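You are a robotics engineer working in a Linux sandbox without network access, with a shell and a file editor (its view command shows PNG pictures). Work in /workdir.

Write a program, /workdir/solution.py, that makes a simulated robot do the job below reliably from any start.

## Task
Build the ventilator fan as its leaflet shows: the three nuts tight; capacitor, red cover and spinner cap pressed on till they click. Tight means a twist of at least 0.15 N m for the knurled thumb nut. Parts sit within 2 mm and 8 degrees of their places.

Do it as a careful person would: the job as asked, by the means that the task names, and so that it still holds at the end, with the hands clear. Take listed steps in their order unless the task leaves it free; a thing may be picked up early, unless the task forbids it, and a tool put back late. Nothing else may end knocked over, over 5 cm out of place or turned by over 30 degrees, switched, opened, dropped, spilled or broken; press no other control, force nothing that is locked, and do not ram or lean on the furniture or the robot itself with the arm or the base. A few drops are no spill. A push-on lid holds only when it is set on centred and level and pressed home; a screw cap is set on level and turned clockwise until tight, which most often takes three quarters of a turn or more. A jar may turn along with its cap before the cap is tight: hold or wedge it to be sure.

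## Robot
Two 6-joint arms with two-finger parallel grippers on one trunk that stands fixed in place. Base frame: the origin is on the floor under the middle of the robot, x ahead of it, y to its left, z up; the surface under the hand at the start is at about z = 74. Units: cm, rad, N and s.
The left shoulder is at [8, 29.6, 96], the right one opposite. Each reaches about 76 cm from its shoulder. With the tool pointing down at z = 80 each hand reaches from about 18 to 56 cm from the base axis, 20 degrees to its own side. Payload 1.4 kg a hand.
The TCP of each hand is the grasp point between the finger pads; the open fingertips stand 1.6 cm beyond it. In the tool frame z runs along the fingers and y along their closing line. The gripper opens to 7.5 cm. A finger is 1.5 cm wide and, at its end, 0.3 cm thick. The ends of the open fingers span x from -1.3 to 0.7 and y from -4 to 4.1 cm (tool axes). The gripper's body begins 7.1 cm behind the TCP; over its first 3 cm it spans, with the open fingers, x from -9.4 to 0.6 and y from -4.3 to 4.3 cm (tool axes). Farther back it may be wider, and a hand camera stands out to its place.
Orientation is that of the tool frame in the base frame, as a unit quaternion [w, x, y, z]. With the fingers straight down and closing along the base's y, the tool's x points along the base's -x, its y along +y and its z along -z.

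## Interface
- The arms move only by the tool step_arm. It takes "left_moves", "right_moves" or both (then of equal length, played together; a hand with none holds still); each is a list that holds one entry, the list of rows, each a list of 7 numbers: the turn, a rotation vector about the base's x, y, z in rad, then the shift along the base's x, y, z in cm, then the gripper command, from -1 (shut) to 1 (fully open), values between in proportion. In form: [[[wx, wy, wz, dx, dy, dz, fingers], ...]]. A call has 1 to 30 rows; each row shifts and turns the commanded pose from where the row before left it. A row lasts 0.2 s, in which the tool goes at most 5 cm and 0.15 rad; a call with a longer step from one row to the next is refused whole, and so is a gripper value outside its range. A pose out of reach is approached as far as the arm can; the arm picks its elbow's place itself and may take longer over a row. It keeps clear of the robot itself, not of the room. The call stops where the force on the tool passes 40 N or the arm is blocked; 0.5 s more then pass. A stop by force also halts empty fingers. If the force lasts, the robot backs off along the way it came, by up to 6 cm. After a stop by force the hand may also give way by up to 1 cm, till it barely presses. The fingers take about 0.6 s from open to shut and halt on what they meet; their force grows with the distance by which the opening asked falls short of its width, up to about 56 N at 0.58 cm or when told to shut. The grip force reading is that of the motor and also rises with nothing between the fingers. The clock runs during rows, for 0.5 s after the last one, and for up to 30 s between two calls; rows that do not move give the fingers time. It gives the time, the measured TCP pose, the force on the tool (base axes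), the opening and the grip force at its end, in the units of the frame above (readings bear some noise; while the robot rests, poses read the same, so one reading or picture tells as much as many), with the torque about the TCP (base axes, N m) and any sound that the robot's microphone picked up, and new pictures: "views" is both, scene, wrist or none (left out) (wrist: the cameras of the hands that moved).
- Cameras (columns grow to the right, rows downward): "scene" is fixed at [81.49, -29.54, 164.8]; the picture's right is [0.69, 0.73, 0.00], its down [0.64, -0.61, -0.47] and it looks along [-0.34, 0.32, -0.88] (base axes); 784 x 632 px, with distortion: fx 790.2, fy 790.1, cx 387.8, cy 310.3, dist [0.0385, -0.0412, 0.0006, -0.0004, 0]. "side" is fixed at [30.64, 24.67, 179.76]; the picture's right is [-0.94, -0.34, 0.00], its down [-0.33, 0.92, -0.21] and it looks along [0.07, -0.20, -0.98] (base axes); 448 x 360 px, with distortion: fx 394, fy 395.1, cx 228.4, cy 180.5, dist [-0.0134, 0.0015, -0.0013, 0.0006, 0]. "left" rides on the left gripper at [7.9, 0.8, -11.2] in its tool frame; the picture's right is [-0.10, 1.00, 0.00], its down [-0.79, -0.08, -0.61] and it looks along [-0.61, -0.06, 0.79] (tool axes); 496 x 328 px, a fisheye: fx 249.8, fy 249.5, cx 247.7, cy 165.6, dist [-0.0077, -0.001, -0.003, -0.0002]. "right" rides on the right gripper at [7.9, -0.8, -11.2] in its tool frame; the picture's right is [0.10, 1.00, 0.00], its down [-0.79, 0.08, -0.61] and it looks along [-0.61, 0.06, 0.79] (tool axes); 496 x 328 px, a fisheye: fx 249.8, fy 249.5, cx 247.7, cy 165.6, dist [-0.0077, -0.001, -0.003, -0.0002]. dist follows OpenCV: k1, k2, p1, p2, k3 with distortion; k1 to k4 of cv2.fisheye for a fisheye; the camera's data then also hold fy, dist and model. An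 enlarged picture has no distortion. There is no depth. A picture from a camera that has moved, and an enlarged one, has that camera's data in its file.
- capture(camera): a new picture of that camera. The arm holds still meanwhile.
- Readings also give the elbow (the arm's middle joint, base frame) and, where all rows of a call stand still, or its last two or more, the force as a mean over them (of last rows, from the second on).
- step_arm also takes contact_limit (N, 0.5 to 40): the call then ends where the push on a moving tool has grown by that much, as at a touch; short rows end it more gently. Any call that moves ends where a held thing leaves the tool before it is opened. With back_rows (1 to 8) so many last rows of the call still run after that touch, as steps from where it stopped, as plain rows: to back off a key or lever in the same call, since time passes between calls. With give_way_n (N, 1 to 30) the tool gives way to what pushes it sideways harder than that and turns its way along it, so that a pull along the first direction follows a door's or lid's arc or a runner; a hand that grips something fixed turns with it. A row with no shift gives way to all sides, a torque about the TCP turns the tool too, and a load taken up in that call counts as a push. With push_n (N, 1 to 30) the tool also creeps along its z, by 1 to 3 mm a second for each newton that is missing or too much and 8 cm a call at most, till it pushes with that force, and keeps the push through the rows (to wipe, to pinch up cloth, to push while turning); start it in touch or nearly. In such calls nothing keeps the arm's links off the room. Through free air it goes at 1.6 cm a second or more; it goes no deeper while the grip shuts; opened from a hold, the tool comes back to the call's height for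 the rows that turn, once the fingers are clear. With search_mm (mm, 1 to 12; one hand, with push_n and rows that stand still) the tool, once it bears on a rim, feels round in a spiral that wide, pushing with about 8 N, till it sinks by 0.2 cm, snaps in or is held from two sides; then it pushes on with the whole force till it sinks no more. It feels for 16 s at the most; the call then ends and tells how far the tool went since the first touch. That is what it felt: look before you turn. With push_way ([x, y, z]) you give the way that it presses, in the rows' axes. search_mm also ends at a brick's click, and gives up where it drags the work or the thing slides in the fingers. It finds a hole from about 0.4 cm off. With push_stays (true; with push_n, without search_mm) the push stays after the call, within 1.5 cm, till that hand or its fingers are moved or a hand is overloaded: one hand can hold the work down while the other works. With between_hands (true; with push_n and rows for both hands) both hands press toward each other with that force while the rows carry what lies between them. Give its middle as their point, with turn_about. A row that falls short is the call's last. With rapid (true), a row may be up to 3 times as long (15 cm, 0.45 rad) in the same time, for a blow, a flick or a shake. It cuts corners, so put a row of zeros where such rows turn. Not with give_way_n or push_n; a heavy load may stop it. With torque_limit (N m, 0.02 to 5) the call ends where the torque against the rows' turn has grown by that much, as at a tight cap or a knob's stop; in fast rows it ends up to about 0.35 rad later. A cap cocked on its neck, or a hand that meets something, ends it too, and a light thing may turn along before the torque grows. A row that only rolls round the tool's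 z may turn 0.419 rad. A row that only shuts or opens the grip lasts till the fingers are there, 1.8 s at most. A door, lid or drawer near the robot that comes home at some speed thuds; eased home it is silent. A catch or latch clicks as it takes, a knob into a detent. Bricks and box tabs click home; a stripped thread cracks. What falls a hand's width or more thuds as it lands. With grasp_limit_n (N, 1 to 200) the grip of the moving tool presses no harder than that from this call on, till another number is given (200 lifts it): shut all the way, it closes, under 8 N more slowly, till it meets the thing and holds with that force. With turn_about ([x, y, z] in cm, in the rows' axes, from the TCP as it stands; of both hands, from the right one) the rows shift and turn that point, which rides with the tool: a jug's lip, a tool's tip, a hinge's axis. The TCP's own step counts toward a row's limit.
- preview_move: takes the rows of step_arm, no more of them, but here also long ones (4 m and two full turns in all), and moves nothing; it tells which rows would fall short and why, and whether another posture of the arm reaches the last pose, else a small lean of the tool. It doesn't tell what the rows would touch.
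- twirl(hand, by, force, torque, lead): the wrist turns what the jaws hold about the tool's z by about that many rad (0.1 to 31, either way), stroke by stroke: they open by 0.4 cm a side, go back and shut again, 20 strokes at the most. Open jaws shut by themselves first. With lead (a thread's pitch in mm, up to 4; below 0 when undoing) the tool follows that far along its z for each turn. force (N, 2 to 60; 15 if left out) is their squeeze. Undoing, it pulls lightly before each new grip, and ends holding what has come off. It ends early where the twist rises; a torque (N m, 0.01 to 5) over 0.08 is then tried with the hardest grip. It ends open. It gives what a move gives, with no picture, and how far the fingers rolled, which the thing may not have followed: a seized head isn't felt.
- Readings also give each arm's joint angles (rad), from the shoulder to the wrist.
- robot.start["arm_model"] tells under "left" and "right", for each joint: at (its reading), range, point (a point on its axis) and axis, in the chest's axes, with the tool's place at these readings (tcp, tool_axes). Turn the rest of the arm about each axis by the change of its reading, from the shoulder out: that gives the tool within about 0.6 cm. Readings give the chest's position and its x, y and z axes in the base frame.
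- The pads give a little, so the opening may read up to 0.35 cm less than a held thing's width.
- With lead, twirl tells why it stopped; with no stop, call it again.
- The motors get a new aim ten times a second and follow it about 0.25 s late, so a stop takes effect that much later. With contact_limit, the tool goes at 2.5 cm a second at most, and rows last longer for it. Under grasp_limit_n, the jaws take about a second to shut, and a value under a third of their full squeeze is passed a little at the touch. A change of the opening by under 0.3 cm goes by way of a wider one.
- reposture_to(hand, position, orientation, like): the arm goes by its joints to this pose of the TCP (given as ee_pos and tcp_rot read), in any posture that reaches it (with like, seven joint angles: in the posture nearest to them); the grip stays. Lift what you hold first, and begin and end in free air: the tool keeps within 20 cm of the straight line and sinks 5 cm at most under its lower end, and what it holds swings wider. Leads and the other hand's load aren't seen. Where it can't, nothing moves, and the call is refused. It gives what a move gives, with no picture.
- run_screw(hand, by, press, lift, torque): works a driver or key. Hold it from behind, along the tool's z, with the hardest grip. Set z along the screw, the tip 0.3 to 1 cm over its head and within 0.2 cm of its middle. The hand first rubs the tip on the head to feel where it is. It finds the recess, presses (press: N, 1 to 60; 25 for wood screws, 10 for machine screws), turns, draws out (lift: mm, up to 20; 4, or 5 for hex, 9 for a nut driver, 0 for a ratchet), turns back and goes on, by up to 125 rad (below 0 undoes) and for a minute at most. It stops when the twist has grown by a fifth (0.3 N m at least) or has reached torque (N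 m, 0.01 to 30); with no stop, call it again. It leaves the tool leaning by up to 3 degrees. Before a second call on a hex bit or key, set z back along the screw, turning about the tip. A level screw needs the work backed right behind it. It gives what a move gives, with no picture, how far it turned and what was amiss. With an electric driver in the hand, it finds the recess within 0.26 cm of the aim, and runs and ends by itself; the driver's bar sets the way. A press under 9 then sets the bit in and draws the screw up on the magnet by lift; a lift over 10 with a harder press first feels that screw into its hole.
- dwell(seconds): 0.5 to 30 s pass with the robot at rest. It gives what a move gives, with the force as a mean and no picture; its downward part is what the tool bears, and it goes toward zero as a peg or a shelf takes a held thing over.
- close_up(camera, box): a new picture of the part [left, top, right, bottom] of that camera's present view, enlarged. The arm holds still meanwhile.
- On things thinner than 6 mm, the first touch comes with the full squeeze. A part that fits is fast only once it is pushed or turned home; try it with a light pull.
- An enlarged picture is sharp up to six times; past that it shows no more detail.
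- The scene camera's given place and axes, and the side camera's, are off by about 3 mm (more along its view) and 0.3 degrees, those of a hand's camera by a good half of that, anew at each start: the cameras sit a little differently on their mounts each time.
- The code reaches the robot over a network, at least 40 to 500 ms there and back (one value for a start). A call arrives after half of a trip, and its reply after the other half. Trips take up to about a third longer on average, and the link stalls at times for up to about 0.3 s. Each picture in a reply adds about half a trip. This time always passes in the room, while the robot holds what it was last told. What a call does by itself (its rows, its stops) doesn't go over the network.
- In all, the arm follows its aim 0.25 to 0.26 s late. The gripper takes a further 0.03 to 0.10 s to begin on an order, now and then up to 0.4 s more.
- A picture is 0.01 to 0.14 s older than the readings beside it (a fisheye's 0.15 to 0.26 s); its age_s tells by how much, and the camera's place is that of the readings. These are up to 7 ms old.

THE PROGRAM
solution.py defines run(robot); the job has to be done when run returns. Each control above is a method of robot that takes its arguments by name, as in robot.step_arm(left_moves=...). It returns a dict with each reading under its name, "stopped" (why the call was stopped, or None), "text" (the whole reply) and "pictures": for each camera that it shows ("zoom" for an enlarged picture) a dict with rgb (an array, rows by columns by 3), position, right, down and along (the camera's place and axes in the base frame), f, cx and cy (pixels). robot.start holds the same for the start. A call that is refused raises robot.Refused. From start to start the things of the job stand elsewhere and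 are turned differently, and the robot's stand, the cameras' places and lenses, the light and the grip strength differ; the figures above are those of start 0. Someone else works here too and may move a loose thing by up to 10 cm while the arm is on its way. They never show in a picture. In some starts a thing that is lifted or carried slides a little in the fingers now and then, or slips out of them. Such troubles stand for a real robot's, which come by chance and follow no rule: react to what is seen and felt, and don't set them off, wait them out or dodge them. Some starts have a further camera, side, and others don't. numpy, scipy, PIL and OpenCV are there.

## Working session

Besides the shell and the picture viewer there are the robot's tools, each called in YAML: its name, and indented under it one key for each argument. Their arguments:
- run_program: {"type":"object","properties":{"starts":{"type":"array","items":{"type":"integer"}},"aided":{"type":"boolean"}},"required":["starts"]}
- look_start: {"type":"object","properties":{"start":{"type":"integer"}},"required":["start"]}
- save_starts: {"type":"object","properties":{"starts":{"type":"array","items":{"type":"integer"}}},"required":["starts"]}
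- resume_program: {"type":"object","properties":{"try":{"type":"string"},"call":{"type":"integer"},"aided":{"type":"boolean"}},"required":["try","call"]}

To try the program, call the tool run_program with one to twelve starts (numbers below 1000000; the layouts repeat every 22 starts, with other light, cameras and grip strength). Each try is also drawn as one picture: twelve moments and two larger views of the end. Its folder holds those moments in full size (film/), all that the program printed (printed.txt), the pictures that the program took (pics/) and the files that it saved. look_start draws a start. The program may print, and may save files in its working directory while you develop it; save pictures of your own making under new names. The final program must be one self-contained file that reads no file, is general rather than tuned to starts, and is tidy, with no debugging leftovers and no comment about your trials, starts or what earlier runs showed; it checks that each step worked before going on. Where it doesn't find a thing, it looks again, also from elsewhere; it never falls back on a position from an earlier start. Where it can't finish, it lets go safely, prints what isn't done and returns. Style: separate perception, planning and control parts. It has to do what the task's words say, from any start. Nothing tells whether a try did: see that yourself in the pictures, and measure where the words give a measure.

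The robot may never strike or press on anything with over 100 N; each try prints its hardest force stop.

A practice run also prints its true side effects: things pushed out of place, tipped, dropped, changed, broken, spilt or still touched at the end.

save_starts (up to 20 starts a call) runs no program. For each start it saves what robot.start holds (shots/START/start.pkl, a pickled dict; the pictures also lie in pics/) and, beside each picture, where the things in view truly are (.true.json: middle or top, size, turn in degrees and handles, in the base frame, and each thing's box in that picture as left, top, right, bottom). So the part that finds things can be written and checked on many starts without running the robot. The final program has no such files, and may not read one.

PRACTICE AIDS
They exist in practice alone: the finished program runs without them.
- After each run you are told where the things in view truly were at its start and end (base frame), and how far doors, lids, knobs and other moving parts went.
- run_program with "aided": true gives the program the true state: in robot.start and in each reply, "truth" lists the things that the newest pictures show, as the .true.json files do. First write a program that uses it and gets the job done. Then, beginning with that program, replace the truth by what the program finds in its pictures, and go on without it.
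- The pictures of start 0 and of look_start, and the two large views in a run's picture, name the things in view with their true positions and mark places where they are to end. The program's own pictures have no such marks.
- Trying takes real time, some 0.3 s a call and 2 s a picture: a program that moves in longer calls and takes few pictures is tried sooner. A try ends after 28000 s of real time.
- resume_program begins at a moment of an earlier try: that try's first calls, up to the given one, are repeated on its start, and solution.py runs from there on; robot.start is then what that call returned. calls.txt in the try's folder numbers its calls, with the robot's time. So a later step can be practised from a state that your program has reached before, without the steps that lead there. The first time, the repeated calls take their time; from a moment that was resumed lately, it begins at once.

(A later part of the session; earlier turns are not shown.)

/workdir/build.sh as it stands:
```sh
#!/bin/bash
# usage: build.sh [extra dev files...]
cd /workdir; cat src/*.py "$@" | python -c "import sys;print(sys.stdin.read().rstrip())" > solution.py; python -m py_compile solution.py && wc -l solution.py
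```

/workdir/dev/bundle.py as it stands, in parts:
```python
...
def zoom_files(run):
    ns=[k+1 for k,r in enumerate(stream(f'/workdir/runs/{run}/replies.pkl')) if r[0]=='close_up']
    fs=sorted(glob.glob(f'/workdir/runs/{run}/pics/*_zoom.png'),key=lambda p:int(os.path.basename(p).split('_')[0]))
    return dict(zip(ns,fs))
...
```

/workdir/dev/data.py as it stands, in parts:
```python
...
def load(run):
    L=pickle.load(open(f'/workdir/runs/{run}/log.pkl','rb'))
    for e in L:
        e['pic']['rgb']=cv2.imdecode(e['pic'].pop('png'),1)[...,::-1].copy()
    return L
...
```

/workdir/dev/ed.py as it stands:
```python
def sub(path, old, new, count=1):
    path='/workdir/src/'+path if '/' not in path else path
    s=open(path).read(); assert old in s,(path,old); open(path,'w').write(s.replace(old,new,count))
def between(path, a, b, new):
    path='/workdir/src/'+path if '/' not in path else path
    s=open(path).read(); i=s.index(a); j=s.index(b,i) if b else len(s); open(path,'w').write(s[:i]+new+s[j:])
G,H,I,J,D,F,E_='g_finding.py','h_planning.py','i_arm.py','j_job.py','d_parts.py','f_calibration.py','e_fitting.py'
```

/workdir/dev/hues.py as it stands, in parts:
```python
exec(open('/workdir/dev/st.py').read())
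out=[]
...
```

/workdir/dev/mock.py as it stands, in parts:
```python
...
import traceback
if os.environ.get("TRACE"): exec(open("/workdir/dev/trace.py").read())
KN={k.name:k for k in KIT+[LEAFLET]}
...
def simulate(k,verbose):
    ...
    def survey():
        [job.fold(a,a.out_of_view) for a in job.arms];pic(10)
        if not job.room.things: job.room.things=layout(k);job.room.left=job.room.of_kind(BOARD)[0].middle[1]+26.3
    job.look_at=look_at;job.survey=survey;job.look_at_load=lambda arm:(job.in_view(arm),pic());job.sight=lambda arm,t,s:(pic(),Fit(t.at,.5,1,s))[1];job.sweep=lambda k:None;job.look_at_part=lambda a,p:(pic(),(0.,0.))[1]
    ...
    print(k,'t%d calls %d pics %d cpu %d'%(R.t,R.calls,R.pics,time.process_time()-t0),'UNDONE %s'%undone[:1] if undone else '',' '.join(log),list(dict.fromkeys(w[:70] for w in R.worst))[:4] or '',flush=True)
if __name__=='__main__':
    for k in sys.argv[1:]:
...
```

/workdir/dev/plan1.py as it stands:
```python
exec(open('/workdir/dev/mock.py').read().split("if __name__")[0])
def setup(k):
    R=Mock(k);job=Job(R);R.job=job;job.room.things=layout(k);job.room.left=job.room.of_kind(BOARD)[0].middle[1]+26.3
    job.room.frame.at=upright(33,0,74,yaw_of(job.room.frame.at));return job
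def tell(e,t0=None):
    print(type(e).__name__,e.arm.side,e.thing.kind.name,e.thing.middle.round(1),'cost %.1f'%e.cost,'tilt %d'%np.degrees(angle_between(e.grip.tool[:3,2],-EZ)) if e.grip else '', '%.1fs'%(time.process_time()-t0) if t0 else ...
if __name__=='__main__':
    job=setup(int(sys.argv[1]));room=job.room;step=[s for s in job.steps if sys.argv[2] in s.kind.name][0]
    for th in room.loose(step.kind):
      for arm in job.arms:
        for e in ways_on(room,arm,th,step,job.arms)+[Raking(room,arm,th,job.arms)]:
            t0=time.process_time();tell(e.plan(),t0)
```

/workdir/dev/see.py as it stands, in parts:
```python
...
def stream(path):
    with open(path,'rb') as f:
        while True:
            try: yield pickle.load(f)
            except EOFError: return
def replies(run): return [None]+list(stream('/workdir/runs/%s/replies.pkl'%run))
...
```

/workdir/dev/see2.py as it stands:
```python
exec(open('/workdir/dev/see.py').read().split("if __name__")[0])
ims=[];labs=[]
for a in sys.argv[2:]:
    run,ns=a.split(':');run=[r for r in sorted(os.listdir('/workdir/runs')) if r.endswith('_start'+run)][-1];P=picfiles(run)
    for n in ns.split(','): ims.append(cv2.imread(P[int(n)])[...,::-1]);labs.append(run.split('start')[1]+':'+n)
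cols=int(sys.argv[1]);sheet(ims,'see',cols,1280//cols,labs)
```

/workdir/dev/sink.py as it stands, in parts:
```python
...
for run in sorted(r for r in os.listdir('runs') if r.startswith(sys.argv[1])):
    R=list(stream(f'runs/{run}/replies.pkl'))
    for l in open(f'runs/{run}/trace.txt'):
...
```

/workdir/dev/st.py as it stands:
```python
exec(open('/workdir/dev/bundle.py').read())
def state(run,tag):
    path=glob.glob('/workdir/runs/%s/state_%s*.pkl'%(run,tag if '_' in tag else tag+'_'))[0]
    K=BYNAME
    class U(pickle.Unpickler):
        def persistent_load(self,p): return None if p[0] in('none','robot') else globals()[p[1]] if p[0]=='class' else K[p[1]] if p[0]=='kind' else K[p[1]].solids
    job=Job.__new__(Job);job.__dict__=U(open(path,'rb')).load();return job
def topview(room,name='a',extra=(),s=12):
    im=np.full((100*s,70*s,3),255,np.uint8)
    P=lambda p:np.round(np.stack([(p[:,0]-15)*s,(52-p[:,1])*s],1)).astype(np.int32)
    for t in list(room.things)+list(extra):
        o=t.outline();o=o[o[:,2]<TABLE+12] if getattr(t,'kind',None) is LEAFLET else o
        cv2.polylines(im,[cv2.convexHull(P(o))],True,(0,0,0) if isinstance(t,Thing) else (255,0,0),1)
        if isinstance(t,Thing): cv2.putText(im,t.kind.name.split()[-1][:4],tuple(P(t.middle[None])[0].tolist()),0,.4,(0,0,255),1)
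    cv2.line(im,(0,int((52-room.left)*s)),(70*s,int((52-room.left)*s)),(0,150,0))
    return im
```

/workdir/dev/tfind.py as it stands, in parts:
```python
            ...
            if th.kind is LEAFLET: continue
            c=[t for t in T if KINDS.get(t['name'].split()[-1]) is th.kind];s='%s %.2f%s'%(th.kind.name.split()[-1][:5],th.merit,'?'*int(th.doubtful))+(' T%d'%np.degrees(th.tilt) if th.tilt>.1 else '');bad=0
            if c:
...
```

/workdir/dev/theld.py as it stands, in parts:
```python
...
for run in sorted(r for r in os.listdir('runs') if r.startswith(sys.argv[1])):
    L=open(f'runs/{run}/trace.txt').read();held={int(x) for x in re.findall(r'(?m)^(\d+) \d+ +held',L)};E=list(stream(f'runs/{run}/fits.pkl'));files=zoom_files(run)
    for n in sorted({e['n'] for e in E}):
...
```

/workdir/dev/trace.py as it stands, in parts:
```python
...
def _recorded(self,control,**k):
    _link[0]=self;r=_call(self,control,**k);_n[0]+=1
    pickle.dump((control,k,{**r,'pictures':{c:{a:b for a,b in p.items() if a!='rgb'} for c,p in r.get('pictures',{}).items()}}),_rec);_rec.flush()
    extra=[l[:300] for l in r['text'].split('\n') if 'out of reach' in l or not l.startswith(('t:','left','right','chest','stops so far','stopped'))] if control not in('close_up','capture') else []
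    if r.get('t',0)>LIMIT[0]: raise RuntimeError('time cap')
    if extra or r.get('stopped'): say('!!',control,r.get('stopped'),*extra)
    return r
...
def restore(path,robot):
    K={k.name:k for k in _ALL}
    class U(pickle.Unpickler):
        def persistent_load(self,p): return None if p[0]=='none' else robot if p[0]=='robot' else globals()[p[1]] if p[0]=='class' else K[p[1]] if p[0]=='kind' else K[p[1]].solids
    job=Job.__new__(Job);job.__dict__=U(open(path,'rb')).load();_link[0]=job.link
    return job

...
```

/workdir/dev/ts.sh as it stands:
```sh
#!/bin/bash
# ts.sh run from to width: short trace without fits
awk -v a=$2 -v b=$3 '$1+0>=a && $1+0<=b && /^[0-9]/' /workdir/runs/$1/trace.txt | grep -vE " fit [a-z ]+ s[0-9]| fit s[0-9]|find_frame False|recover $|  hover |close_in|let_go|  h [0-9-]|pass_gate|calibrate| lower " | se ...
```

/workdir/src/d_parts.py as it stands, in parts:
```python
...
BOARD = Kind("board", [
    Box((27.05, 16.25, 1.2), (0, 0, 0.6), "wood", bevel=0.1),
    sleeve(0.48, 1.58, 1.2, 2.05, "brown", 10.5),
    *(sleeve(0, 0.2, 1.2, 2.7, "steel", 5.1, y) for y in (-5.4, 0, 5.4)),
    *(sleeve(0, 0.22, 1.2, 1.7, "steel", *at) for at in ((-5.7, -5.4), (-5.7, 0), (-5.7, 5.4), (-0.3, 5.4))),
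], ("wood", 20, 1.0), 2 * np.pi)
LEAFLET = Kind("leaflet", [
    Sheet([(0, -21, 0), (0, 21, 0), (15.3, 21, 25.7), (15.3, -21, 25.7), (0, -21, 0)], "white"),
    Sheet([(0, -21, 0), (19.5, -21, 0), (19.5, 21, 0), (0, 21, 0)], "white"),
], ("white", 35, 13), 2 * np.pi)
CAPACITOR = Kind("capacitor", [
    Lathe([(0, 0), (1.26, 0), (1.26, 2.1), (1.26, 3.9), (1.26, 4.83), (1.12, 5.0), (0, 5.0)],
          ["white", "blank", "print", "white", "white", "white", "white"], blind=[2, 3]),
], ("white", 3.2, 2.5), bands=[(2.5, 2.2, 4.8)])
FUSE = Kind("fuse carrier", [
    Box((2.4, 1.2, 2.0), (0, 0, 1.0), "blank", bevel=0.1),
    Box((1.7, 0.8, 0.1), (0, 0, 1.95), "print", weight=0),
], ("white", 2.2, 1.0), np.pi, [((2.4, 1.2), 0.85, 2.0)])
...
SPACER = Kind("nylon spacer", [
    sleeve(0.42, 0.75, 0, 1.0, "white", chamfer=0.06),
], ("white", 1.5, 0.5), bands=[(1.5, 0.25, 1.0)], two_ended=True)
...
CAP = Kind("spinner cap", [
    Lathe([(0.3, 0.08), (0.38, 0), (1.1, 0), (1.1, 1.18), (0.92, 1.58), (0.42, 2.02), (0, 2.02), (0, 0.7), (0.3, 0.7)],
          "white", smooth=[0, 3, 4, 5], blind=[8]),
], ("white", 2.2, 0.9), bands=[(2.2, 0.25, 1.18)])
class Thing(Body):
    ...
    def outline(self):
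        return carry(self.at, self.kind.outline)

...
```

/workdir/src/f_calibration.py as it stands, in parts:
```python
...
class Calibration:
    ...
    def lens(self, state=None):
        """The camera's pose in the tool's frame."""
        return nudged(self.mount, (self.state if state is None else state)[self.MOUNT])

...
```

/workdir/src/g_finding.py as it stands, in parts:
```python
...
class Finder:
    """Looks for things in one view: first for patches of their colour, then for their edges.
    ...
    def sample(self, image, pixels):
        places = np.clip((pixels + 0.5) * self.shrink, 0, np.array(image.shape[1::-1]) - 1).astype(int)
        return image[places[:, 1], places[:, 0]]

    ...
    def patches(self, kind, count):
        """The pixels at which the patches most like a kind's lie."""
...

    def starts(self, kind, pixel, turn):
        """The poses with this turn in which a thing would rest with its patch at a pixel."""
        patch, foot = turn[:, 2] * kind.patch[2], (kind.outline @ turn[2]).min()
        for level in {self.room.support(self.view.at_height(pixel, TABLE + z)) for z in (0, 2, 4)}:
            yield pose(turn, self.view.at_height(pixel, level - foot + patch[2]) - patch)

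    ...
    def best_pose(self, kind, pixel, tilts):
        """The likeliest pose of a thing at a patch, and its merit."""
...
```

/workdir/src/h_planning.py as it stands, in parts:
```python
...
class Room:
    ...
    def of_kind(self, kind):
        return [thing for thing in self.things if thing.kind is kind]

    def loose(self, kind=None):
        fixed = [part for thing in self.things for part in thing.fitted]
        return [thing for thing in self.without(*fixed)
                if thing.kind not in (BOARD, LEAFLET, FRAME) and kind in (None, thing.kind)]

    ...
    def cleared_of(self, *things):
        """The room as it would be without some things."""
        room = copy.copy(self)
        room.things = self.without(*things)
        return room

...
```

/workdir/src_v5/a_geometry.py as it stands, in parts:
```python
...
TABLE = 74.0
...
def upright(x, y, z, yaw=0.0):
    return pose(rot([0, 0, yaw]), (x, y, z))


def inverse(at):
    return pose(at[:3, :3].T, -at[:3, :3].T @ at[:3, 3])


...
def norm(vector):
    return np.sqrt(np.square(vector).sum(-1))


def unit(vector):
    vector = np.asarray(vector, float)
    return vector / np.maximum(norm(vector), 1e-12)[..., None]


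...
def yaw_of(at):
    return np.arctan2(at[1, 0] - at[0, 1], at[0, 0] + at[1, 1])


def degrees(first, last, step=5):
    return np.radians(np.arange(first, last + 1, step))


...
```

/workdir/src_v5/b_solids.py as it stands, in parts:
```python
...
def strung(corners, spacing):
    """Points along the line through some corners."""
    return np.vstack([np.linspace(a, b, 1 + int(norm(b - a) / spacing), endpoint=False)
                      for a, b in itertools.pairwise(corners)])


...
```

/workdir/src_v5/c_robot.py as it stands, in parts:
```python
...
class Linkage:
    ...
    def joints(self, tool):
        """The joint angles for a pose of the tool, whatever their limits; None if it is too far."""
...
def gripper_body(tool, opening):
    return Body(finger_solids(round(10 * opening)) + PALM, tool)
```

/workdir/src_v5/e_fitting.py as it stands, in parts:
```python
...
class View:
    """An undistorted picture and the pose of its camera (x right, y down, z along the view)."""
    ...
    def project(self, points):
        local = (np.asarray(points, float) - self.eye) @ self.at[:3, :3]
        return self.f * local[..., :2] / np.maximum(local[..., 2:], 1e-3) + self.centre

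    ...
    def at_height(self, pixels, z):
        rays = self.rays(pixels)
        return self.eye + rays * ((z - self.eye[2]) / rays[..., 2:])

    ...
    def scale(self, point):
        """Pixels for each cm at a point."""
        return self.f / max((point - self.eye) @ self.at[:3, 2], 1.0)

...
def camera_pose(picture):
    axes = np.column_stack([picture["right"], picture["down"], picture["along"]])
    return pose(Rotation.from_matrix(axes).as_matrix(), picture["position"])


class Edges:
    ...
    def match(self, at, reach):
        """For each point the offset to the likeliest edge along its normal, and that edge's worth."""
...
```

```bash
cd /workdir && export OPENBLAS_NUM_THREADS=1; cat dev/lib.py | head -20; sed -i 's/job.room.left=job.room.of_kind(BOARD)\[0\].middle\[1\]+26.3/job.room.workplace=upright(*job.room.of_kind(BOARD)[0].at[:2,3],TABLE,yaw_of(job.room.of_kind(LEAFLET)[0].at))/' dev/mock.py
python - <<'E'
import re
s=open('/workdir/dev/st.py').read()
s=s.replace("job.__dict__=U(open(path,'rb')).load();return job","job.__dict__=U(open(path,'rb')).load();fixroom(job.room);return job")
s=s.replace("def state(","def fixroom(r):\n    if not hasattr(r,'workplace'): r.workplace=upright(*r.of_kind(BOARD)[0].at[:2,3],TABLE,yaw_of(r.of_kind(LEAFLET)[0].at))\ndef state(")
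s=re.sub(r"    cv2.line\(im.*\n","",s)
open('/workdir/dev/st.py','w').write(s)
s=open('/workdir/dev/trace.py').read()
s=s.replace("_link[0]=job.link\n    return job","_link[0]=job.link;r=job.room\n    if not hasattr(r,'workplace'): r.workplace=upright(*r.of_kind(BOARD)[0].at[:2,3],TABLE,yaw_of(r.of_kind(LEAFLET)[0].at))\n    return job")
open('/workdir/dev/trace.py','w').write(s)
E
grep -n "left\b" dev/plan1.py | head; grep -hE "reconsider (cap|carrier|capacitor|spacer)" runs/01[4-8]*/trace.txt | awk '{print $4}' | cut -d[ -f1 | sort | uniq -c
cat > dev/tident.py <<'E'
exec(open('/workdir/dev/st.py').read())
import re
WH=[CAPACITOR,FUSE,SPACER,CAP];short={k.name.split()[-1]:k for k in WH}
def cases(prefixes):
    for run in sorted(r for r in os.listdir('runs') if r[:3] in prefixes):
        if not glob.glob(f'runs/{run}/state_p_*'): continue
        R=None;seen=set()
        for l in open(f'runs/{run}/trace.txt'):
            m=re.match(r'(\d+) \d+ +reconsider (\w+)\[([^\]]*)\]',l)
            if not m or m[2] not in short: continue
            if R is None: R=list(stream(f'runs/{run}/replies.pkl'));Z=zoom_files(run);job=state(run,'p')
            n=next(k+1 for k in range(int(m[1]),len(R)) if R[k][0]=='close_up');c,k,r=R[n-1]
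            if k['camera']=='scene' or n not in Z: continue
            key=(m[2],tuple((np.array(m[3].split(),float)[:2]/3).round()))
            if key in seen: continue
            seen.add(key)
            arm=[a for a in job.arms if a.side==k['camera']][0];p=dict(r['pictures']['zoom'],rgb=cv2.imread(Z[n])[...,::-1].copy())
            q=arm.linkage.joints(camera_pose(p)@inverse(arm.calibration.mount))
            if q is None: continue
            yield run,n,short[m[2]],arm,q,p,job
if __name__=='__main__':
    ims=[];labs=[]
    for run,n,kind,arm,q,p,job in cases(sys.argv[1].split(',')):
        tool=arm.calibration.tool(q);v=View(p,tool@arm.calibration.lens());pt=v.at_height(v.size/2,TABLE+1)
        room=job.room.cleared_of(*[t for t in job.room.loose() if norm((t.middle-pt)[:2])<3.5 or t.kind in WH or n>150])
        if n>150: room=room.cleared_of(room.frame)
        F=Finder(v,room,gripper_body(tool,7.5));t0=time.process_time();res=[]
        for k in WH:
            px=sorted(F.patches(k,3),key=lambda x:norm(x-v.size/2))[:1]
            t,m=F.best_pose(k,px[0],[0,90,180]) if px else (None,0)
            res.append('%s %.2f%s'%(k.name.split()[-1][:5],m,'' if t is None else ' T%d'%np.degrees(t.tilt)))
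        print(len(ims),run[4:],n,kind.name.split()[-1],'|',' | '.join(res),'%.0fs'%(time.process_time()-t0),flush=True)
        ims.append(cv2.putText(cv2.resize(p['rgb'],(128,128)),str(len(ims)),(2,14),0,.5,(255,255,0),1))
    while len(ims)%10: ims.append(np.zeros_like(ims[0]))
    cv2.imwrite('v/see.jpg',np.vstack([np.hstack(ims[k:k+10]) for k in range(0,len(ims),10)])[...,::-1])
E
./build.sh dev/trace.py; timeout 560 python dev/tident.py 016,018
```

```text
import glob,sys
sys.path.insert(0,'/workdir/dev')
for _f in sorted(glob.glob('/workdir/src/*.py')): exec(compile(open(_f).read(),_f,'exec'))
from data import *
import json,time,os
np.set_printoptions(precision=2,suppress=True,linewidth=170,legacy='1.25')
KINDS={'frame':FRAME,'tube':TUBE,'bearing':BEARING,'stator':STATOR,'rotor':ROTOR,'spacer':SPACER,'shield':SHIELD,'collar':COLLAR,'propeller':PROPELLER,'carrier':FUSE,'nut':NUT}
def true_things(tr):
    return [Thing(KINDS[t['name'].split()[-1]],upright(*t['centre'][:2],t['foot_top_z'][0],np.radians(t['yaw']))) for t in tr if t['name'].split()[-1] in KINDS]
def shot(st): return json.load(open(f'/workdir/shots/{st%22}/pics/000_scene.true.json'))['things']
def draw(view,bodies,others=(),crop=True,up=2):
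    im=cv2.resize(view.rgb,None,fx=up,fy=up,interpolation=cv2.INTER_CUBIC) if up!=1 else view.rgb.copy();allp=[]
    for b in bodies:
        e=Edges(view,b,others);_,px,_=e.in_picture(b.at);allp.append(px)
        for p,w in zip(px,e.weights): cv2.circle(im,tuple(np.round(((p+.5)*up-.5)*16).astype(int).tolist()),12,(0,255,0) if w>.6 else (255,0,255),-1,cv2.LINE_AA,4)
    px=np.vstack(allp) if allp else []
    if crop and len(px):
        c=(px.min(0)+px.max(0))/2*up;h=((px.max(0)-px.min(0)).max()/2+15)*up
        im=cv2.getRectSubPix(im,(int(2*h),int(2*h)),tuple(c))
    return im
3:    R=Mock(k);job=Job(R);R.job=job;job.room.things=layout(k);job.room.left=job.room.of_kind(BOARD)[0].middle[1]+26.3
     42 cap
     16 capacitor
     38 carrier
      4 spacer
2981 solution.py
0 start220 37 cap | capac 0.03 T90 | carri 0.01 T90 | space 0.01 T0 | cap 0.01 T89 1s
1 start221 37 cap | capac 0.03 T0 | carri 0.16 T90 | space 0.16 T90 | cap 0.43 T0 1s
2 start222 36 cap | capac 0.03 T89 | carri 0.19 T89 | space 0.24 T89 | cap 0.56 T0 1s
3 start222 39 capacitor | capac 0.40 T89 | carri 0.19 T90 | space 0.14 T89 | cap 0.21 T89 1s
4 start222 137 capacitor | capac 0.46 T0 | carri 0.21 T90 | space 0.29 T90 | cap 0.32 T0 1s
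5 start223 33 capacitor | capac 0.43 T90 | carri 0.23 T0 | space 0.21 T90 | cap 0.26 T90 1s
6 start223 39 cap | capac 0.03 T90 | carri 0.52 T0 | space 0.29 T89 | cap 0.19 T89 1s
7 start223 140 capacitor | capac 0.54 T0 | carri 0.24 T89 | space 0.36 T90 | cap 0.29 T0 1s
8 start224 37 cap | capac 0.04 T177 | carri 0.20 T90 | space 0.24 T89 | cap 0.57 T0 1s
9 start224 103 carrier | capac 0.00 | carri 0.01 T175 | space 0.01 T89 | cap 0.01 T89 1s
10 start225 33 spacer | capac 0.03 T89 | carri 0.08 T0 | space 0.51 T0 | cap 0.08 T90 1s
11 start225 41 cap | capac 0.04 T90 | carri 0.21 T89 | space 0.25 T0 | cap 0.52 T0 1s
12 start225 45 carrier | capac 0.05 T90 | carri 0.45 T0 | space 0.36 T90 | cap 0.22 T0 1s
13 start230 37 cap | capac 0.14 T0 | carri 0.22 T89 | space 0.41 T90 | cap 0.34 T0 1s
14 start230 42 carrier | capac 0.04 T0 | carri 0.34 T90 | space 0.28 T89 | cap 0.17 T89 1s
15 start230 132 carrier | capac 0.05 T0 | carri 0.55 T0 | space 0.25 T90 | cap 0.16 T0 1s
16 start231 33 carrier | capac 0.06 T89 | carri 0.34 T90 | space 0.40 T90 | cap 0.24 T89 1s
17 start231 40 cap | capac 0.03 T89 | carri 0.18 T90 | space 0.17 T89 | cap 0.46 T0 1s
18 start231 165 carrier | capac 0.06 T89 | carri 0.46 T177 | space 0.24 T89 | cap 0.17 T89 0s
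19 start231 211 carrier | capac 0.07 T89 | carri 0.47 T90 | space 0.31 T90 | cap 0.31 T90 0s
20 start232 33 cap | capac 0.03 T90 | carri 0.24 T89 | space 0.28 T90 | cap 0.54 T0 1s
21 start232 37 capacitor | capac 0.39 T90 | carri 0.23 T178 | space 0.14 T90 | cap 0.29 T89 1s
22 start232 145 capacitor | capac 0.45 T0 | carri 0.24 T0 | space 0.32 T90 | cap 0.26 T0 1s
23 start233 63 cap | capac 0.04 T176 | carri 0.23 T90 | space 0.20 T90 | cap 0.64 T0 1s
24 start234 42 cap | capac 0.04 T0 | carri 0.18 T90 | space 0.13 T0 | cap 0.56 T0 1s
25 start239 33 spacer | capac 0.03 T89 | carri 0.04 T177 | space 0.04 T90 | cap 0.03 T0 1s
26 start239 42 cap | capac 0.04 T177 | carri 0.20 T90 | space 0.22 T90 | cap 0.59 T0 1s
27 start239 46 carrier | capac 0.06 T89 | carri 0.41 T89 | space 0.18 T89 | cap 0.19 T89 1s
28 start239 174 carrier | capac 0.03 T90 | carri 0.50 T0 | space 0.19 T0 | cap 0.13 T90 0s
29 start266 44 capacitor | capac 0.36 T90 | carri 0.16 T90 | space 0.15 T90 | cap 0.21 T90 1s
30 start266 166 capacitor | capac 0.49 T0 | carri 0.28 T0 | space 0.38 T90 | cap 0.24 T90 0s
31 start268 37 cap | capac 0.04 T177 | carri 0.23 T90 | space 0.28 T89 | cap 0.62 T0 1s
32 start268 890 cap | capac 0.07 T0 | carri 0.02 T89 | space 0.01 T89 | cap 0.03 T0 0s
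33 start270 33 capacitor | capac 0.02 T177 | carri 0.22 T0 | space 0.37 T90 | cap 0.19 T89 1s
34 start270 41 cap | capac 0.04 T90 | carri 0.19 T89 | space 0.21 T90 | cap 0.52 T0 1s
35 start271 42 cap | capac 0.07 T0 | carri 0.23 T90 | space 0.23 T90 | cap 0.71 T0 1s
36 start272 37 cap | capac 0.03 T89 | carri 0.20 T90 | space 0.19 T89 | cap 0.51 T0 1s
37 start273 42 cap | capac 0.04 T176 | carri 0.19 T90 | space 0.20 T90 | cap 0.65 T0 1s
38 start279 36 cap | capac 0.10 T0 | carri 0.16 T89 | space 0.25 T89 | cap 0.09 T90 1s
39 start279 44 carrier | capac 0.04 T177 | carri 0.21 T90 | space 0.23 T89 | cap 0.64 T0 1s
40 start279 184 carrier | capac 0.12 T89 | carri 0.15 T0 | space 0.17 T0 | cap 0.17 T0 1s
41 start279 222 carrier | capac 0.07 T89 | carri 0.12 T89 | space 0.18 T90 | cap 0.15 T89 1s
42 start279 316 carrier | capac 0.06 T90 | carri 0.14 T0 | space 0.17 T90 | cap 0.15 T90 1s
43 start279 401 carrier | capac 0.09 T89 | carri 0.43 T89 | space 0.35 T90 | cap 0.26 T90 0s
44 start280 32 cap | capac 0.04 T89 | carri 0.19 T89 | space 0.18 T89 | cap 0.48 T0 1s
45 start281 33 cap | capac 0.04 T90 | carri 0.16 T0 | space 0.26 T90 | cap 0.34 T179 1s
46 start281 36 carrier | capac 0.06 T0 | carri 0.35 T0 | space 0.39 T90 | cap 0.29 T0 1s
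47 start282 36 cap | capac 0.05 T0 | carri 0.22 T90 | space 0.16 T89 | cap 0.61 T0 1s
48 start284 40 cap | capac 0.05 T90 | carri 0.20 T90 | space 0.16 T90 | cap 0.54 T0 1s
49 start285 36 cap | capac 0.09 T90 | carri 0.13 T90 | space 0.16 T0 | cap 0.35 T0 1s
```

View /workdir/v/see.jpg

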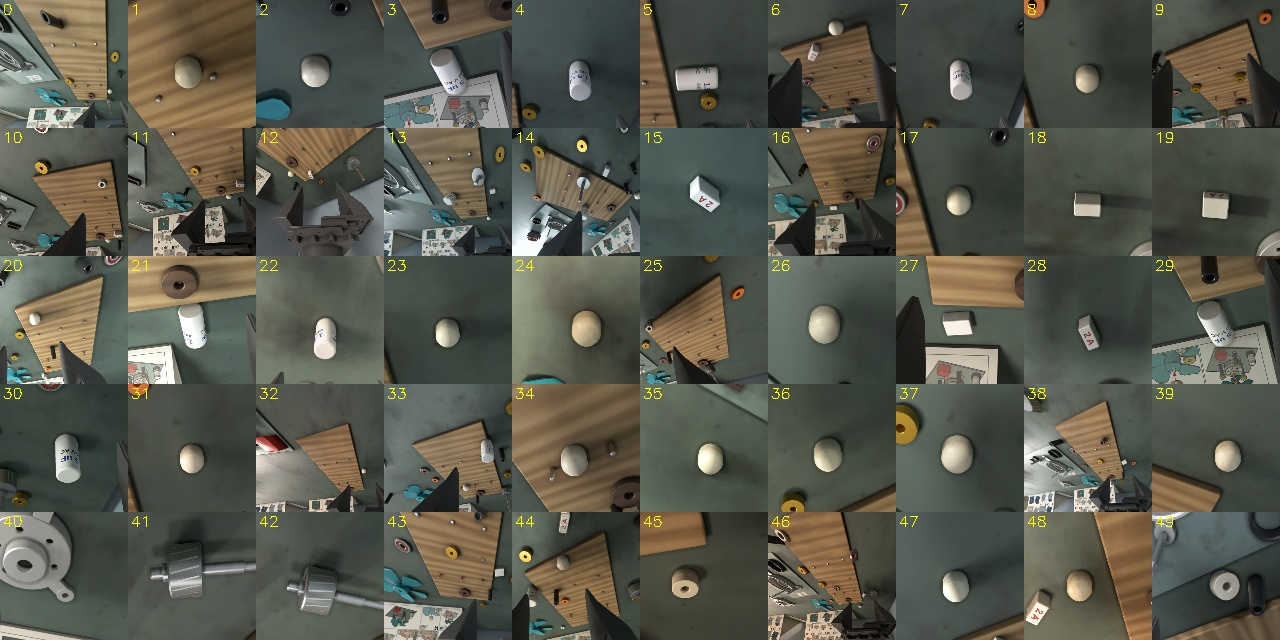

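```bash
cd /workdir && export OPENBLAS_NUM_THREADS=1; cat > /tmp/e.py <<'E'
exec(open('dev/ed.py').read())
sub(G,'''    def starts(self, kind, pixel, turn):
''','''    def spill(self, thing):
        """From 0 to 1: how much of a thing's colour shows close round it, as it would round a part of a larger one."""
        corners = self.view.project(thing.outline())
        hull = corners[ConvexHull(corners).vertices]
        rim = strung(np.vstack([hull, hull[0]]), 3)
        ring = rim + 0.3 * self.view.scale(thing.middle) * unit(rim - rim.mean(0))
        return self.sample(self.likeness(thing.kind.patch[0]), ring).mean()

    def starts(self, kind, pixel, turn):
''')
E
python /tmp/e.py; grep -n "def strung" -A8 src/a_geometry.py
python - <<'E'
s=open('/workdir/dev/tident.py').read()
s=s.replace("R=None;seen=set()\n        for l in open(f'runs/{run}/trace.txt'):","R=None;seen=set();LL=open(f'runs/{run}/trace.txt').read().splitlines()\n        for i,l in enumerate(LL):")
s=s.replace("            n=next(k+1 for k in range(int(m[1]),len(R))","            n0=int(m[1])\n            for l2 in LL[i+1:i+6]:\n                if 'fit board' in l2: n0=int(l2.split()[0])\n                if ' search ' in l2: break\n            n=next(k+1 for k in range(n0,len(R))")
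s=s.replace("'' if t is None else ' T%d'%np.degrees(t.tilt)","'' if t is None else ' %.2f T%d'%(F.spill(t),np.degrees(t.tilt))")
open('/workdir/dev/tident.py','w').write(s)
E
timeout 560 python dev/tident.py 016,018
```

```text
0 start220 38 cap | capac 0.08 0.04 T0 | carri 0.22 0.10 T89 | space 0.22 0.42 T90 | cap 0.58 0.05 T0 1s
1 start221 37 cap | capac 0.03 0.04 T0 | carri 0.16 0.05 T90 | space 0.16 0.40 T90 | cap 0.43 0.03 T0 1s
2 start222 36 cap | capac 0.03 0.06 T89 | carri 0.19 0.01 T89 | space 0.24 0.47 T89 | cap 0.56 0.00 T0 1s
3 start222 39 capacitor | capac 0.40 0.36 T89 | carri 0.19 0.28 T90 | space 0.14 0.55 T89 | cap 0.21 0.30 T89 1s
4 start222 137 capacitor | capac 0.46 0.02 T0 | carri 0.21 0.39 T90 | space 0.29 0.57 T90 | cap 0.32 0.55 T0 1s
5 start223 33 capacitor | capac 0.43 0.07 T90 | carri 0.23 0.49 T0 | space 0.21 0.43 T90 | cap 0.26 0.50 T90 1s
6 start223 40 cap | capac 0.04 0.03 T90 | carri 0.15 0.07 T89 | space 0.13 0.57 T90 | cap 0.27 0.07 T0 1s
7 start223 140 capacitor | capac 0.54 0.02 T0 | carri 0.24 0.70 T89 | space 0.36 0.62 T90 | cap 0.29 0.55 T0 1s
8 start224 37 cap | capac 0.04 0.00 T177 | carri 0.20 0.08 T90 | space 0.24 0.54 T89 | cap 0.57 0.02 T0 1s
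9 start224 104 carrier | capac 0.01 0.07 T89 | carri 0.01 0.06 T89 | space 0.01 0.05 T0 | cap 0.00 1s
10 start225 34 spacer | capac 0.04 0.11 T89 | carri 0.07 0.06 T0 | space 0.03 0.06 T89 | cap 0.06 0.06 T0 1s
11 start225 42 cap | capac 0.00 | carri 0.18 0.04 T90 | space 0.16 0.17 T89 | cap 0.51 0.03 T0 1s
12 start225 46 carrier | capac 0.03 0.11 T89 | carri 0.51 0.05 T0 | space 0.12 0.30 T89 | cap 0.14 0.18 T0 1s
13 start230 38 cap | capac 0.06 0.02 T0 | carri 0.18 0.04 T90 | space 0.22 0.46 T90 | cap 0.25 0.05 T90 1s
14 start230 43 carrier | capac 0.04 0.09 T90 | carri 0.34 0.03 T90 | space 0.20 0.42 T89 | cap 0.12 0.16 T0 1s
15 start230 132 carrier | capac 0.05 0.01 T0 | carri 0.55 0.02 T0 | space 0.25 0.38 T90 | cap 0.16 0.17 T0 1s
16 start231 34 carrier | capac 0.05 0.03 T90 | carri 0.37 0.05 T90 | space 0.23 0.38 T89 | cap 0.22 0.14 T89 1s
17 start231 40 cap | capac 0.03 0.02 T89 | carri 0.18 0.06 T90 | space 0.17 0.40 T89 | cap 0.46 0.01 T0 1s
18 start231 165 carrier | capac 0.06 0.02 T89 | carri 0.46 0.02 T177 | space 0.24 0.39 T89 | cap 0.17 0.26 T89 0s
19 start231 211 carrier | capac 0.07 0.03 T89 | carri 0.47 0.06 T90 | space 0.31 0.47 T90 | cap 0.31 0.28 T90 0s
20 start232 34 cap | capac 0.03 0.06 T0 | carri 0.21 0.05 T90 | space 0.23 0.49 T90 | cap 0.52 0.04 T0 1s
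21 start232 37 capacitor | capac 0.39 0.03 T90 | carri 0.23 0.50 T178 | space 0.14 0.53 T90 | cap 0.29 0.51 T89 1s
22 start232 145 capacitor | capac 0.45 0.09 T0 | carri 0.24 0.67 T0 | space 0.32 0.75 T90 | cap 0.26 0.47 T0 1s
23 start233 63 cap | capac 0.04 0.02 T176 | carri 0.23 0.11 T90 | space 0.20 0.47 T90 | cap 0.64 0.07 T0 1s
24 start234 42 cap | capac 0.04 0.07 T0 | carri 0.18 0.19 T90 | space 0.13 0.48 T0 | cap 0.56 0.24 T0 1s
25 start239 34 spacer | capac 0.03 0.07 T90 | carri 0.06 0.05 T89 | space 0.43 0.06 T0 | cap 0.00 1s
26 start239 42 cap | capac 0.04 0.00 T177 | carri 0.20 0.13 T90 | space 0.22 0.50 T90 | cap 0.59 0.02 T0 1s
27 start239 46 carrier | capac 0.06 0.27 T89 | carri 0.41 0.03 T89 | space 0.18 0.53 T89 | cap 0.19 0.11 T89 1s
28 start239 174 carrier | capac 0.03 0.09 T90 | carri 0.50 0.03 T0 | space 0.19 0.22 T0 | cap 0.13 0.13 T90 0s
29 start266 44 capacitor | capac 0.36 0.41 T90 | carri 0.16 0.76 T90 | space 0.15 0.59 T90 | cap 0.21 0.37 T90 1s
30 start266 166 capacitor | capac 0.49 0.01 T0 | carri 0.28 0.45 T0 | space 0.38 0.61 T90 | cap 0.24 0.26 T90 0s
31 start268 37 cap | capac 0.04 0.01 T177 | carri 0.23 0.08 T90 | space 0.28 0.55 T89 | cap 0.62 0.02 T0 1s
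32 start268 891 cap | capac 0.07 0.06 T90 | carri 0.22 0.16 T90 | space 0.22 0.64 T90 | cap 0.56 0.10 T0 0s
33 start270 34 capacitor | capac 0.51 0.10 T0 | carri 0.20 0.65 T0 | space 0.33 0.63 T90 | cap 0.27 0.56 T0 1s
34 start270 41 cap | capac 0.04 0.04 T90 | carri 0.19 0.04 T89 | space 0.21 0.41 T90 | cap 0.52 0.03 T0 1s
35 start271 42 cap | capac 0.07 0.05 T0 | carri 0.23 0.20 T90 | space 0.23 0.53 T90 | cap 0.71 0.09 T0 1s
36 start272 37 cap | capac 0.03 0.04 T89 | carri 0.20 0.04 T90 | space 0.19 0.40 T89 | cap 0.51 0.01 T0 1s
37 start273 42 cap | capac 0.04 0.00 T176 | carri 0.19 0.08 T90 | space 0.20 0.54 T90 | cap 0.65 0.01 T0 1s
38 start279 37 cap | capac 0.07 0.06 T0 | carri 0.46 0.06 T89 | space 0.24 0.63 T90 | cap 0.30 0.21 T89 1s
39 start279 44 carrier | capac 0.04 0.11 T177 | carri 0.21 0.15 T90 | space 0.23 0.61 T89 | cap 0.64 0.13 T0 1s
40 start279 184 carrier | capac 0.12 0.75 T89 | carri 0.15 0.71 T0 | space 0.17 0.22 T0 | cap 0.17 0.64 T0 1s
41 start279 222 carrier | capac 0.07 0.11 T89 | carri 0.12 0.27 T89 | space 0.18 0.56 T90 | cap 0.15 0.35 T89 1s
42 start279 316 carrier | capac 0.06 0.12 T90 | carri 0.14 0.43 T0 | space 0.17 0.67 T90 | cap 0.15 0.45 T90 1s
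43 start279 402 carrier | capac 0.06 0.05 T0 | carri 0.48 0.07 T89 | space 0.19 0.46 T89 | cap 0.28 0.35 T89 0s
44 start280 33 cap | capac 0.04 0.04 T90 | carri 0.18 0.10 T89 | space 0.18 0.44 T89 | cap 0.46 0.04 T0 1s
45 start281 33 cap | capac 0.04 0.04 T90 | carri 0.16 0.15 T0 | space 0.26 0.39 T90 | cap 0.34 0.05 T179 1s
46 start281 37 carrier | capac 0.04 0.25 T90 | carri 0.48 0.06 T0 | space 0.28 0.37 T90 | cap 0.16 0.22 T0 1s
47 start282 36 cap | capac 0.05 0.02 T0 | carri 0.22 0.09 T90 | space 0.16 0.40 T89 | cap 0.61 0.02 T0 1s
48 start284 40 cap | capac 0.05 0.09 T90 | carri 0.20 0.10 T90 | space 0.16 0.49 T90 | cap 0.54 0.04 T0 1s
49 start285 36 cap | capac 0.09 0.29 T90 | carri 0.13 0.07 T90 | space 0.16 0.61 T0 | cap 0.35 0.12 T0 1s
```

View /workdir/v/see.jpg

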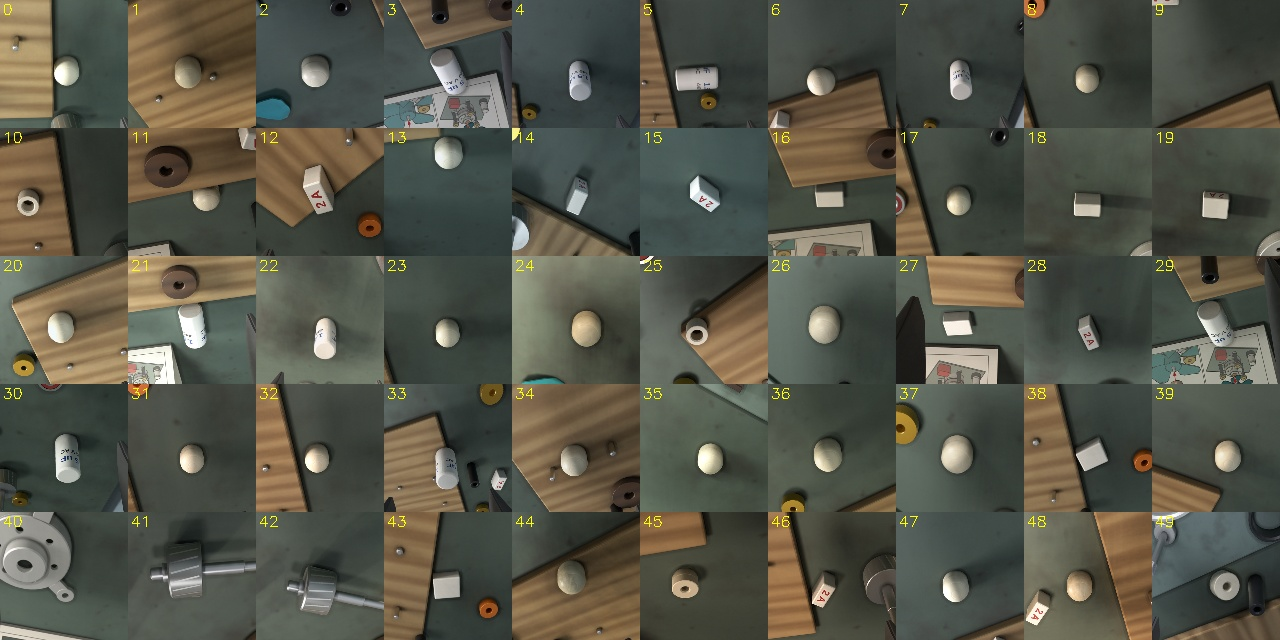

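```bash
cd /workdir && export OPENBLAS_NUM_THREADS=1; python dev/see2.py 4 285:36,37 281:33,34; grep -n "cap\[" runs/018_start285/trace.txt | cut -c1-200 | grep -v room| head -8;  grep -l "Tipping" runs/*/trace.txt; dev/ts.sh 018_start281 0 1200 150 | grep -vE "^[0-9]+ (held|unload|z |push|press_in|misfit|secure)" | head -120
```

```text
21:34 79  reconsider cap[ 52.7 -17.1  75.1] T90
24:37 84   search R [ 52.67 -18.09  75.1 ] 5.11 [spinner cap] -> [cap[ 52.8 -17.6  74. ]]
56:64 157 ROOM frame[ 45.3 -24.7  74. ] board[ 62.7 -11.   74. ] leaflet[ 84.1 -35.   74. ] propeller[ 57.3 -34.8  74. ] stator[ 47.3 -41.2  74. ] collar[ 62.5 -26.9  74. ] spacer[ 33.8 -15.8  74. ] n
runs/016_start231/trace.txt
runs/018_start284/trace.txt
0 survey
12 room frame[48.5 -7.1 74. ] board[52. 17. 73.9] leaflet[72.6 -7.2 74. ] propeller[64.7 -4. 74. ] shield[57.5 -26.2 74. ] stator[26.9 -15.9 74. ] col
12 sweep [frame]
30 sweep [board,frame,capacitor,fuse carrier,red cover,tube,tube,tube,bearing,stator,rotor,nylon spacer,bearing,end shield,nut,nut,nut,collar,propelle
30 reconsider cap[69.4 23.4 74. ]
34 search L [69.35 23.39 75.01] 5.11 [spinner cap] -> [cap[69.3 22. 74. ]]
34 reconsider carrier[60.3 26.9 73.9]
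38 search L [60.3 26.93 74.94] 5.26 [fuse carrier] -> [carrier[60.3 26.3 73.9]]
38 reconsider rotor[59.3 31.9 74. ]
41 search L [59.33 31.93 79. ] 9.64 [rotor] -> [rotor[59.2 31.5 74. ]]
43 search L [67. 2. 74.] 12 [board,frame,capacitor,fuse carrier,red cover,tube,tube,tube,bearing,stator,rotor,nylon spacer,bearing,end shield,nut,nut,
46 search L [67. 20. 74.] 12 [board,frame,capacitor,fuse carrier,red cover,tube,tube,tube,bearing,stator,rotor,nylon spacer,bearing,end shield,nut,nut
46 reconsider bearing[73.6 14. 75.2] T89
48 search L [73.48 13.66 75.16] 4.60 [bearing] -> []
51 search L [48. 2. 74.] 12 [board,frame,capacitor,fuse carrier,red cover,tube,tube,tube,bearing,stator,rotor,nylon spacer,bearing,end shield,nut,nut,
54 search L [48. 20. 74.] 12 [board,frame,capacitor,fuse carrier,red cover,tube,tube,tube,bearing,stator,rotor,nylon spacer,bearing,end shield,nut,nut
57 search R [67. -17. 74.] 12 [board,frame,capacitor,fuse carrier,red cover,tube,tube,tube,bearing,stator,rotor,nylon spacer,bearing,end shield,nut,nu
60 search L [67. 37. 74.] 12 [board,frame,capacitor,fuse carrier,red cover,tube,tube,tube,bearing,stator,rotor,nylon spacer,bearing,end shield,nut,nut
63 search R [48. -17. 74.] 12 [board,frame,capacitor,fuse carrier,red cover,tube,tube,tube,bearing,stator,rotor,nylon spacer,bearing,end shield,nut,nu
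67 search L [48. 37. 74.] 12 [board,frame,capacitor,fuse carrier,red cover,tube,tube,tube,bearing,stator,rotor,nylon spacer,bearing,end shield,nut,nut
69 search L [29. 2. 74.] 12 [board,frame,capacitor,fuse carrier,red cover,tube,tube,tube,bearing,stator,rotor,nylon spacer,bearing,end shield,nut,nut,
72 search L [29. 20. 74.] 12 [board,frame,capacitor,fuse carrier,red cover,tube,tube,tube,bearing,stator,rotor,nylon spacer,bearing,end shield,nut,nut
75 search R [67. -36. 74.] 12 [board,frame,capacitor,fuse carrier,red cover,tube,tube,tube,bearing,stator,rotor,nylon spacer,bearing,end shield,nut,nu
77 search R [29. -17. 74.] 12 [board,frame,capacitor,fuse carrier,red cover,tube,tube,tube,bearing,stator,rotor,nylon spacer,bearing,end shield,nut,nu
79 !! step_arm None left hand out of reach, approached as far as the arm can: row 4 (row 4: the arm would meet the robot's body; short by 0.5 cm and 0
81 search L [29. 37. 74.] 12 [board,frame,capacitor,fuse carrier,red cover,tube,tube,tube,bearing,stator,rotor,nylon spacer,bearing,end shield,nut,nut
81 ROOM frame[48.6 -7.1 74. ] board[51.7 16.5 73.9] leaflet[72.6 -7.2 74. ] propeller[64.7 -4. 74. ] shield[57.5 -26.2 74. ] stator[26.9 -15.9 74. ] c
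81 site_frame
81 take Errand R tube[36.1 -6.5 74. ] cost 0.3 tilt0 w1.2 o2.8
93 put_down R [36.5 -24.5 74. ]
101 take Siting R frame[48.6 -7.1 74. ] cost 0.5 tilt5 w6.7 o7.5
111 put_down R [33. 0. 74.]
119 fit
119 take Fitting L capacitor[31.2 19.6 74. ] cost 0.1 tilt0 w2.5 o4.1
132 set_in Fitting L capacitor[31.6 19. 75.5] cost 0.1 tilt0 w2.5 o4.1
141 !! step_arm None heard: snap
149 DONE capacitor cpu 32
149 fit
149 take Errand L carrier[60.3 26.3 73.9] cost 3.7 tilt35 w2.4 o3.4
159 put_down L [45.5 32.5 73.94]
168 take Fitting L carrier[45.7 32.6 73.9] cost 1.6 tilt0 w2.4 o4.0
177 set_in Fitting L carrier[45.5 32.5 75.3] cost 1.6 tilt0 w2.4 o4.0
191 DONE fuse carrier cpu 35
191 fit
191 take Fitting R cover[45.8 -40.3 73.9] cost 0.3 tilt0 w3.9 o5.5
204 set_in Fitting R cover[46.4 -40. 75.1] cost 0.4 tilt0 w3.9 o5.5
218 !! step_arm None heard: snap
226 DONE red cover cpu 36
226 fit
226 take Fitting R tube[36.2 -24.5 74. ] cost 0.2 tilt0 w1.2 o2.8
236 set_in Fitting R tube[36. -24.7 75.3] cost 0.3 tilt0 w1.2 o2.8
252 DONE tube cpu 38
252 fit
252 take Fitting L tube[35.3 13.4 74. ] cost 0.5 tilt0 w1.2 o2.8
265 set_in Fitting L tube[35.4 12.8 75.3] cost 0.5 tilt0 w1.2 o2.8
281 DONE tube cpu 40
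281 fit
281 take Fitting L tube[39.9 7.2 74. ] cost 1.2 tilt0 w1.2 o2.8
294 set_in Fitting L tube[40. 7. 75.4] cost 1.3 tilt0 w1.2 o2.8
310 DONE tube cpu 41
310 fit
310 take Fitting L bearing[54.3 14.7 75.2] cost 4.0 tilt0 w2.4 o4.0
319 set_in Fitting L bearing[54.1 14.5 76.1] cost 4.0 tilt0 w2.4 o4.0
331 DONE bearing cpu 46
331 fit
331 take Fitting R stator[26.9 -15.9 74. ] cost 1.2 tilt0 w6.0 o7.5
345 set_in Fitting R stator[27.3 -16.2 75.2] cost 1.2 tilt0 w6.0 o7.5
360 DONE stator cpu 48
360 fit
360 take Fitting L rotor[59.3 31.4 74. ] cost 0.4 tilt19 w0.6 o2.2
374 set_in Fitting L rotor[59.8 31.5 76.6] cost 0.4 tilt20 w0.6 o2.2
391 DONE rotor cpu 51
391 fit
391 take Fitting L spacer[40.1 9.8 75.2] cost 2.7 tilt0 w1.5 o3.1
400 set_in Fitting L spacer[39.8 9.9 76.4] cost 2.7 tilt0 w1.5 o3.1
419 DONE nylon spacer cpu 55
419 fit
419 reconsider bearing[73.5 13.7 75.2] T89
421 search L [73.45 13.31 75.16] 4.60 [bearing] -> []
422 SETBACK no way to take the bearing
423 fit
423 reconsider bearing[74.4 14. 75.2] T89
425 search L [74.37 13.6 75.18] 4.60 [bearing] -> []
426 SETBACK no way to take the bearing
427 fit
427 reconsider bearing[73.9 14. 75.2] T88
429 search L [73.81 13.62 75.17] 4.60 [bearing] -> []
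430 SETBACK no way to take the bearing
431 fit
431 reconsider bearing[74.1 13.8 75.2] T88
433 search L [74.02 13.41 75.17] 4.60 [bearing] -> []
434 SETBACK no way to take the bearing
435 fit
435 reconsider bearing[75.3 13.5 75.2] T86
437 search L [75.25 13.14 75.2 ] 4.60 [bearing] -> []
438 SETBACK no way to take the bearing
439 fit
439 reconsider bearing[74.3 13.7 75.1] T85
441 search L [74.27 13.33 75.18] 4.60 [bearing] -> []
442 SETBACK no way to take the bearing
443 fit
443 reconsider bearing[74.7 13.8 75.2] T85
445 search L [74.62 13.4 75.19] 4.60 [bearing] -> []
446 SETBACK no way to take the bearing
447 fit
447 reconsider bearing[74.4 13.9 75.1] T85
449 search L [74.37 13.49 75.18] 4.60 [bearing] -> []
450 SETBACK no way to take the bearing
451 fit
451 reconsider bearing[75.3 13.7 75.2] T85
454 search L [75.19 13.29 75.2 ] 4.60 [bearing] -> [bearing[73. 13.4 75.3] T91]
454 rake Raking L bearing[73. 13.4 75.3] T91 cost 8.9 tilt54 w0.0 o0.0
458 SETBACK the bearing is not where it was
459 fit
459 reconsider bearing[73.4 12.9 75.2] T91
462 search L [73.37 13.25 75.23] 4.60 [bearing] -> [bearing[73.3 13.4 75.2] T91]
462 reconsider bearing[73.3 13.4 75.2] T91
464 search L [73.35 13.82 75.2 ] 4.60 [bearing] -> []
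465 rake Raking L bearing[73.3 13.4 75.2] T92 cost 9.5 tilt54 w0.0 o0.0
470 SETBACK the bearing is not where it was
```

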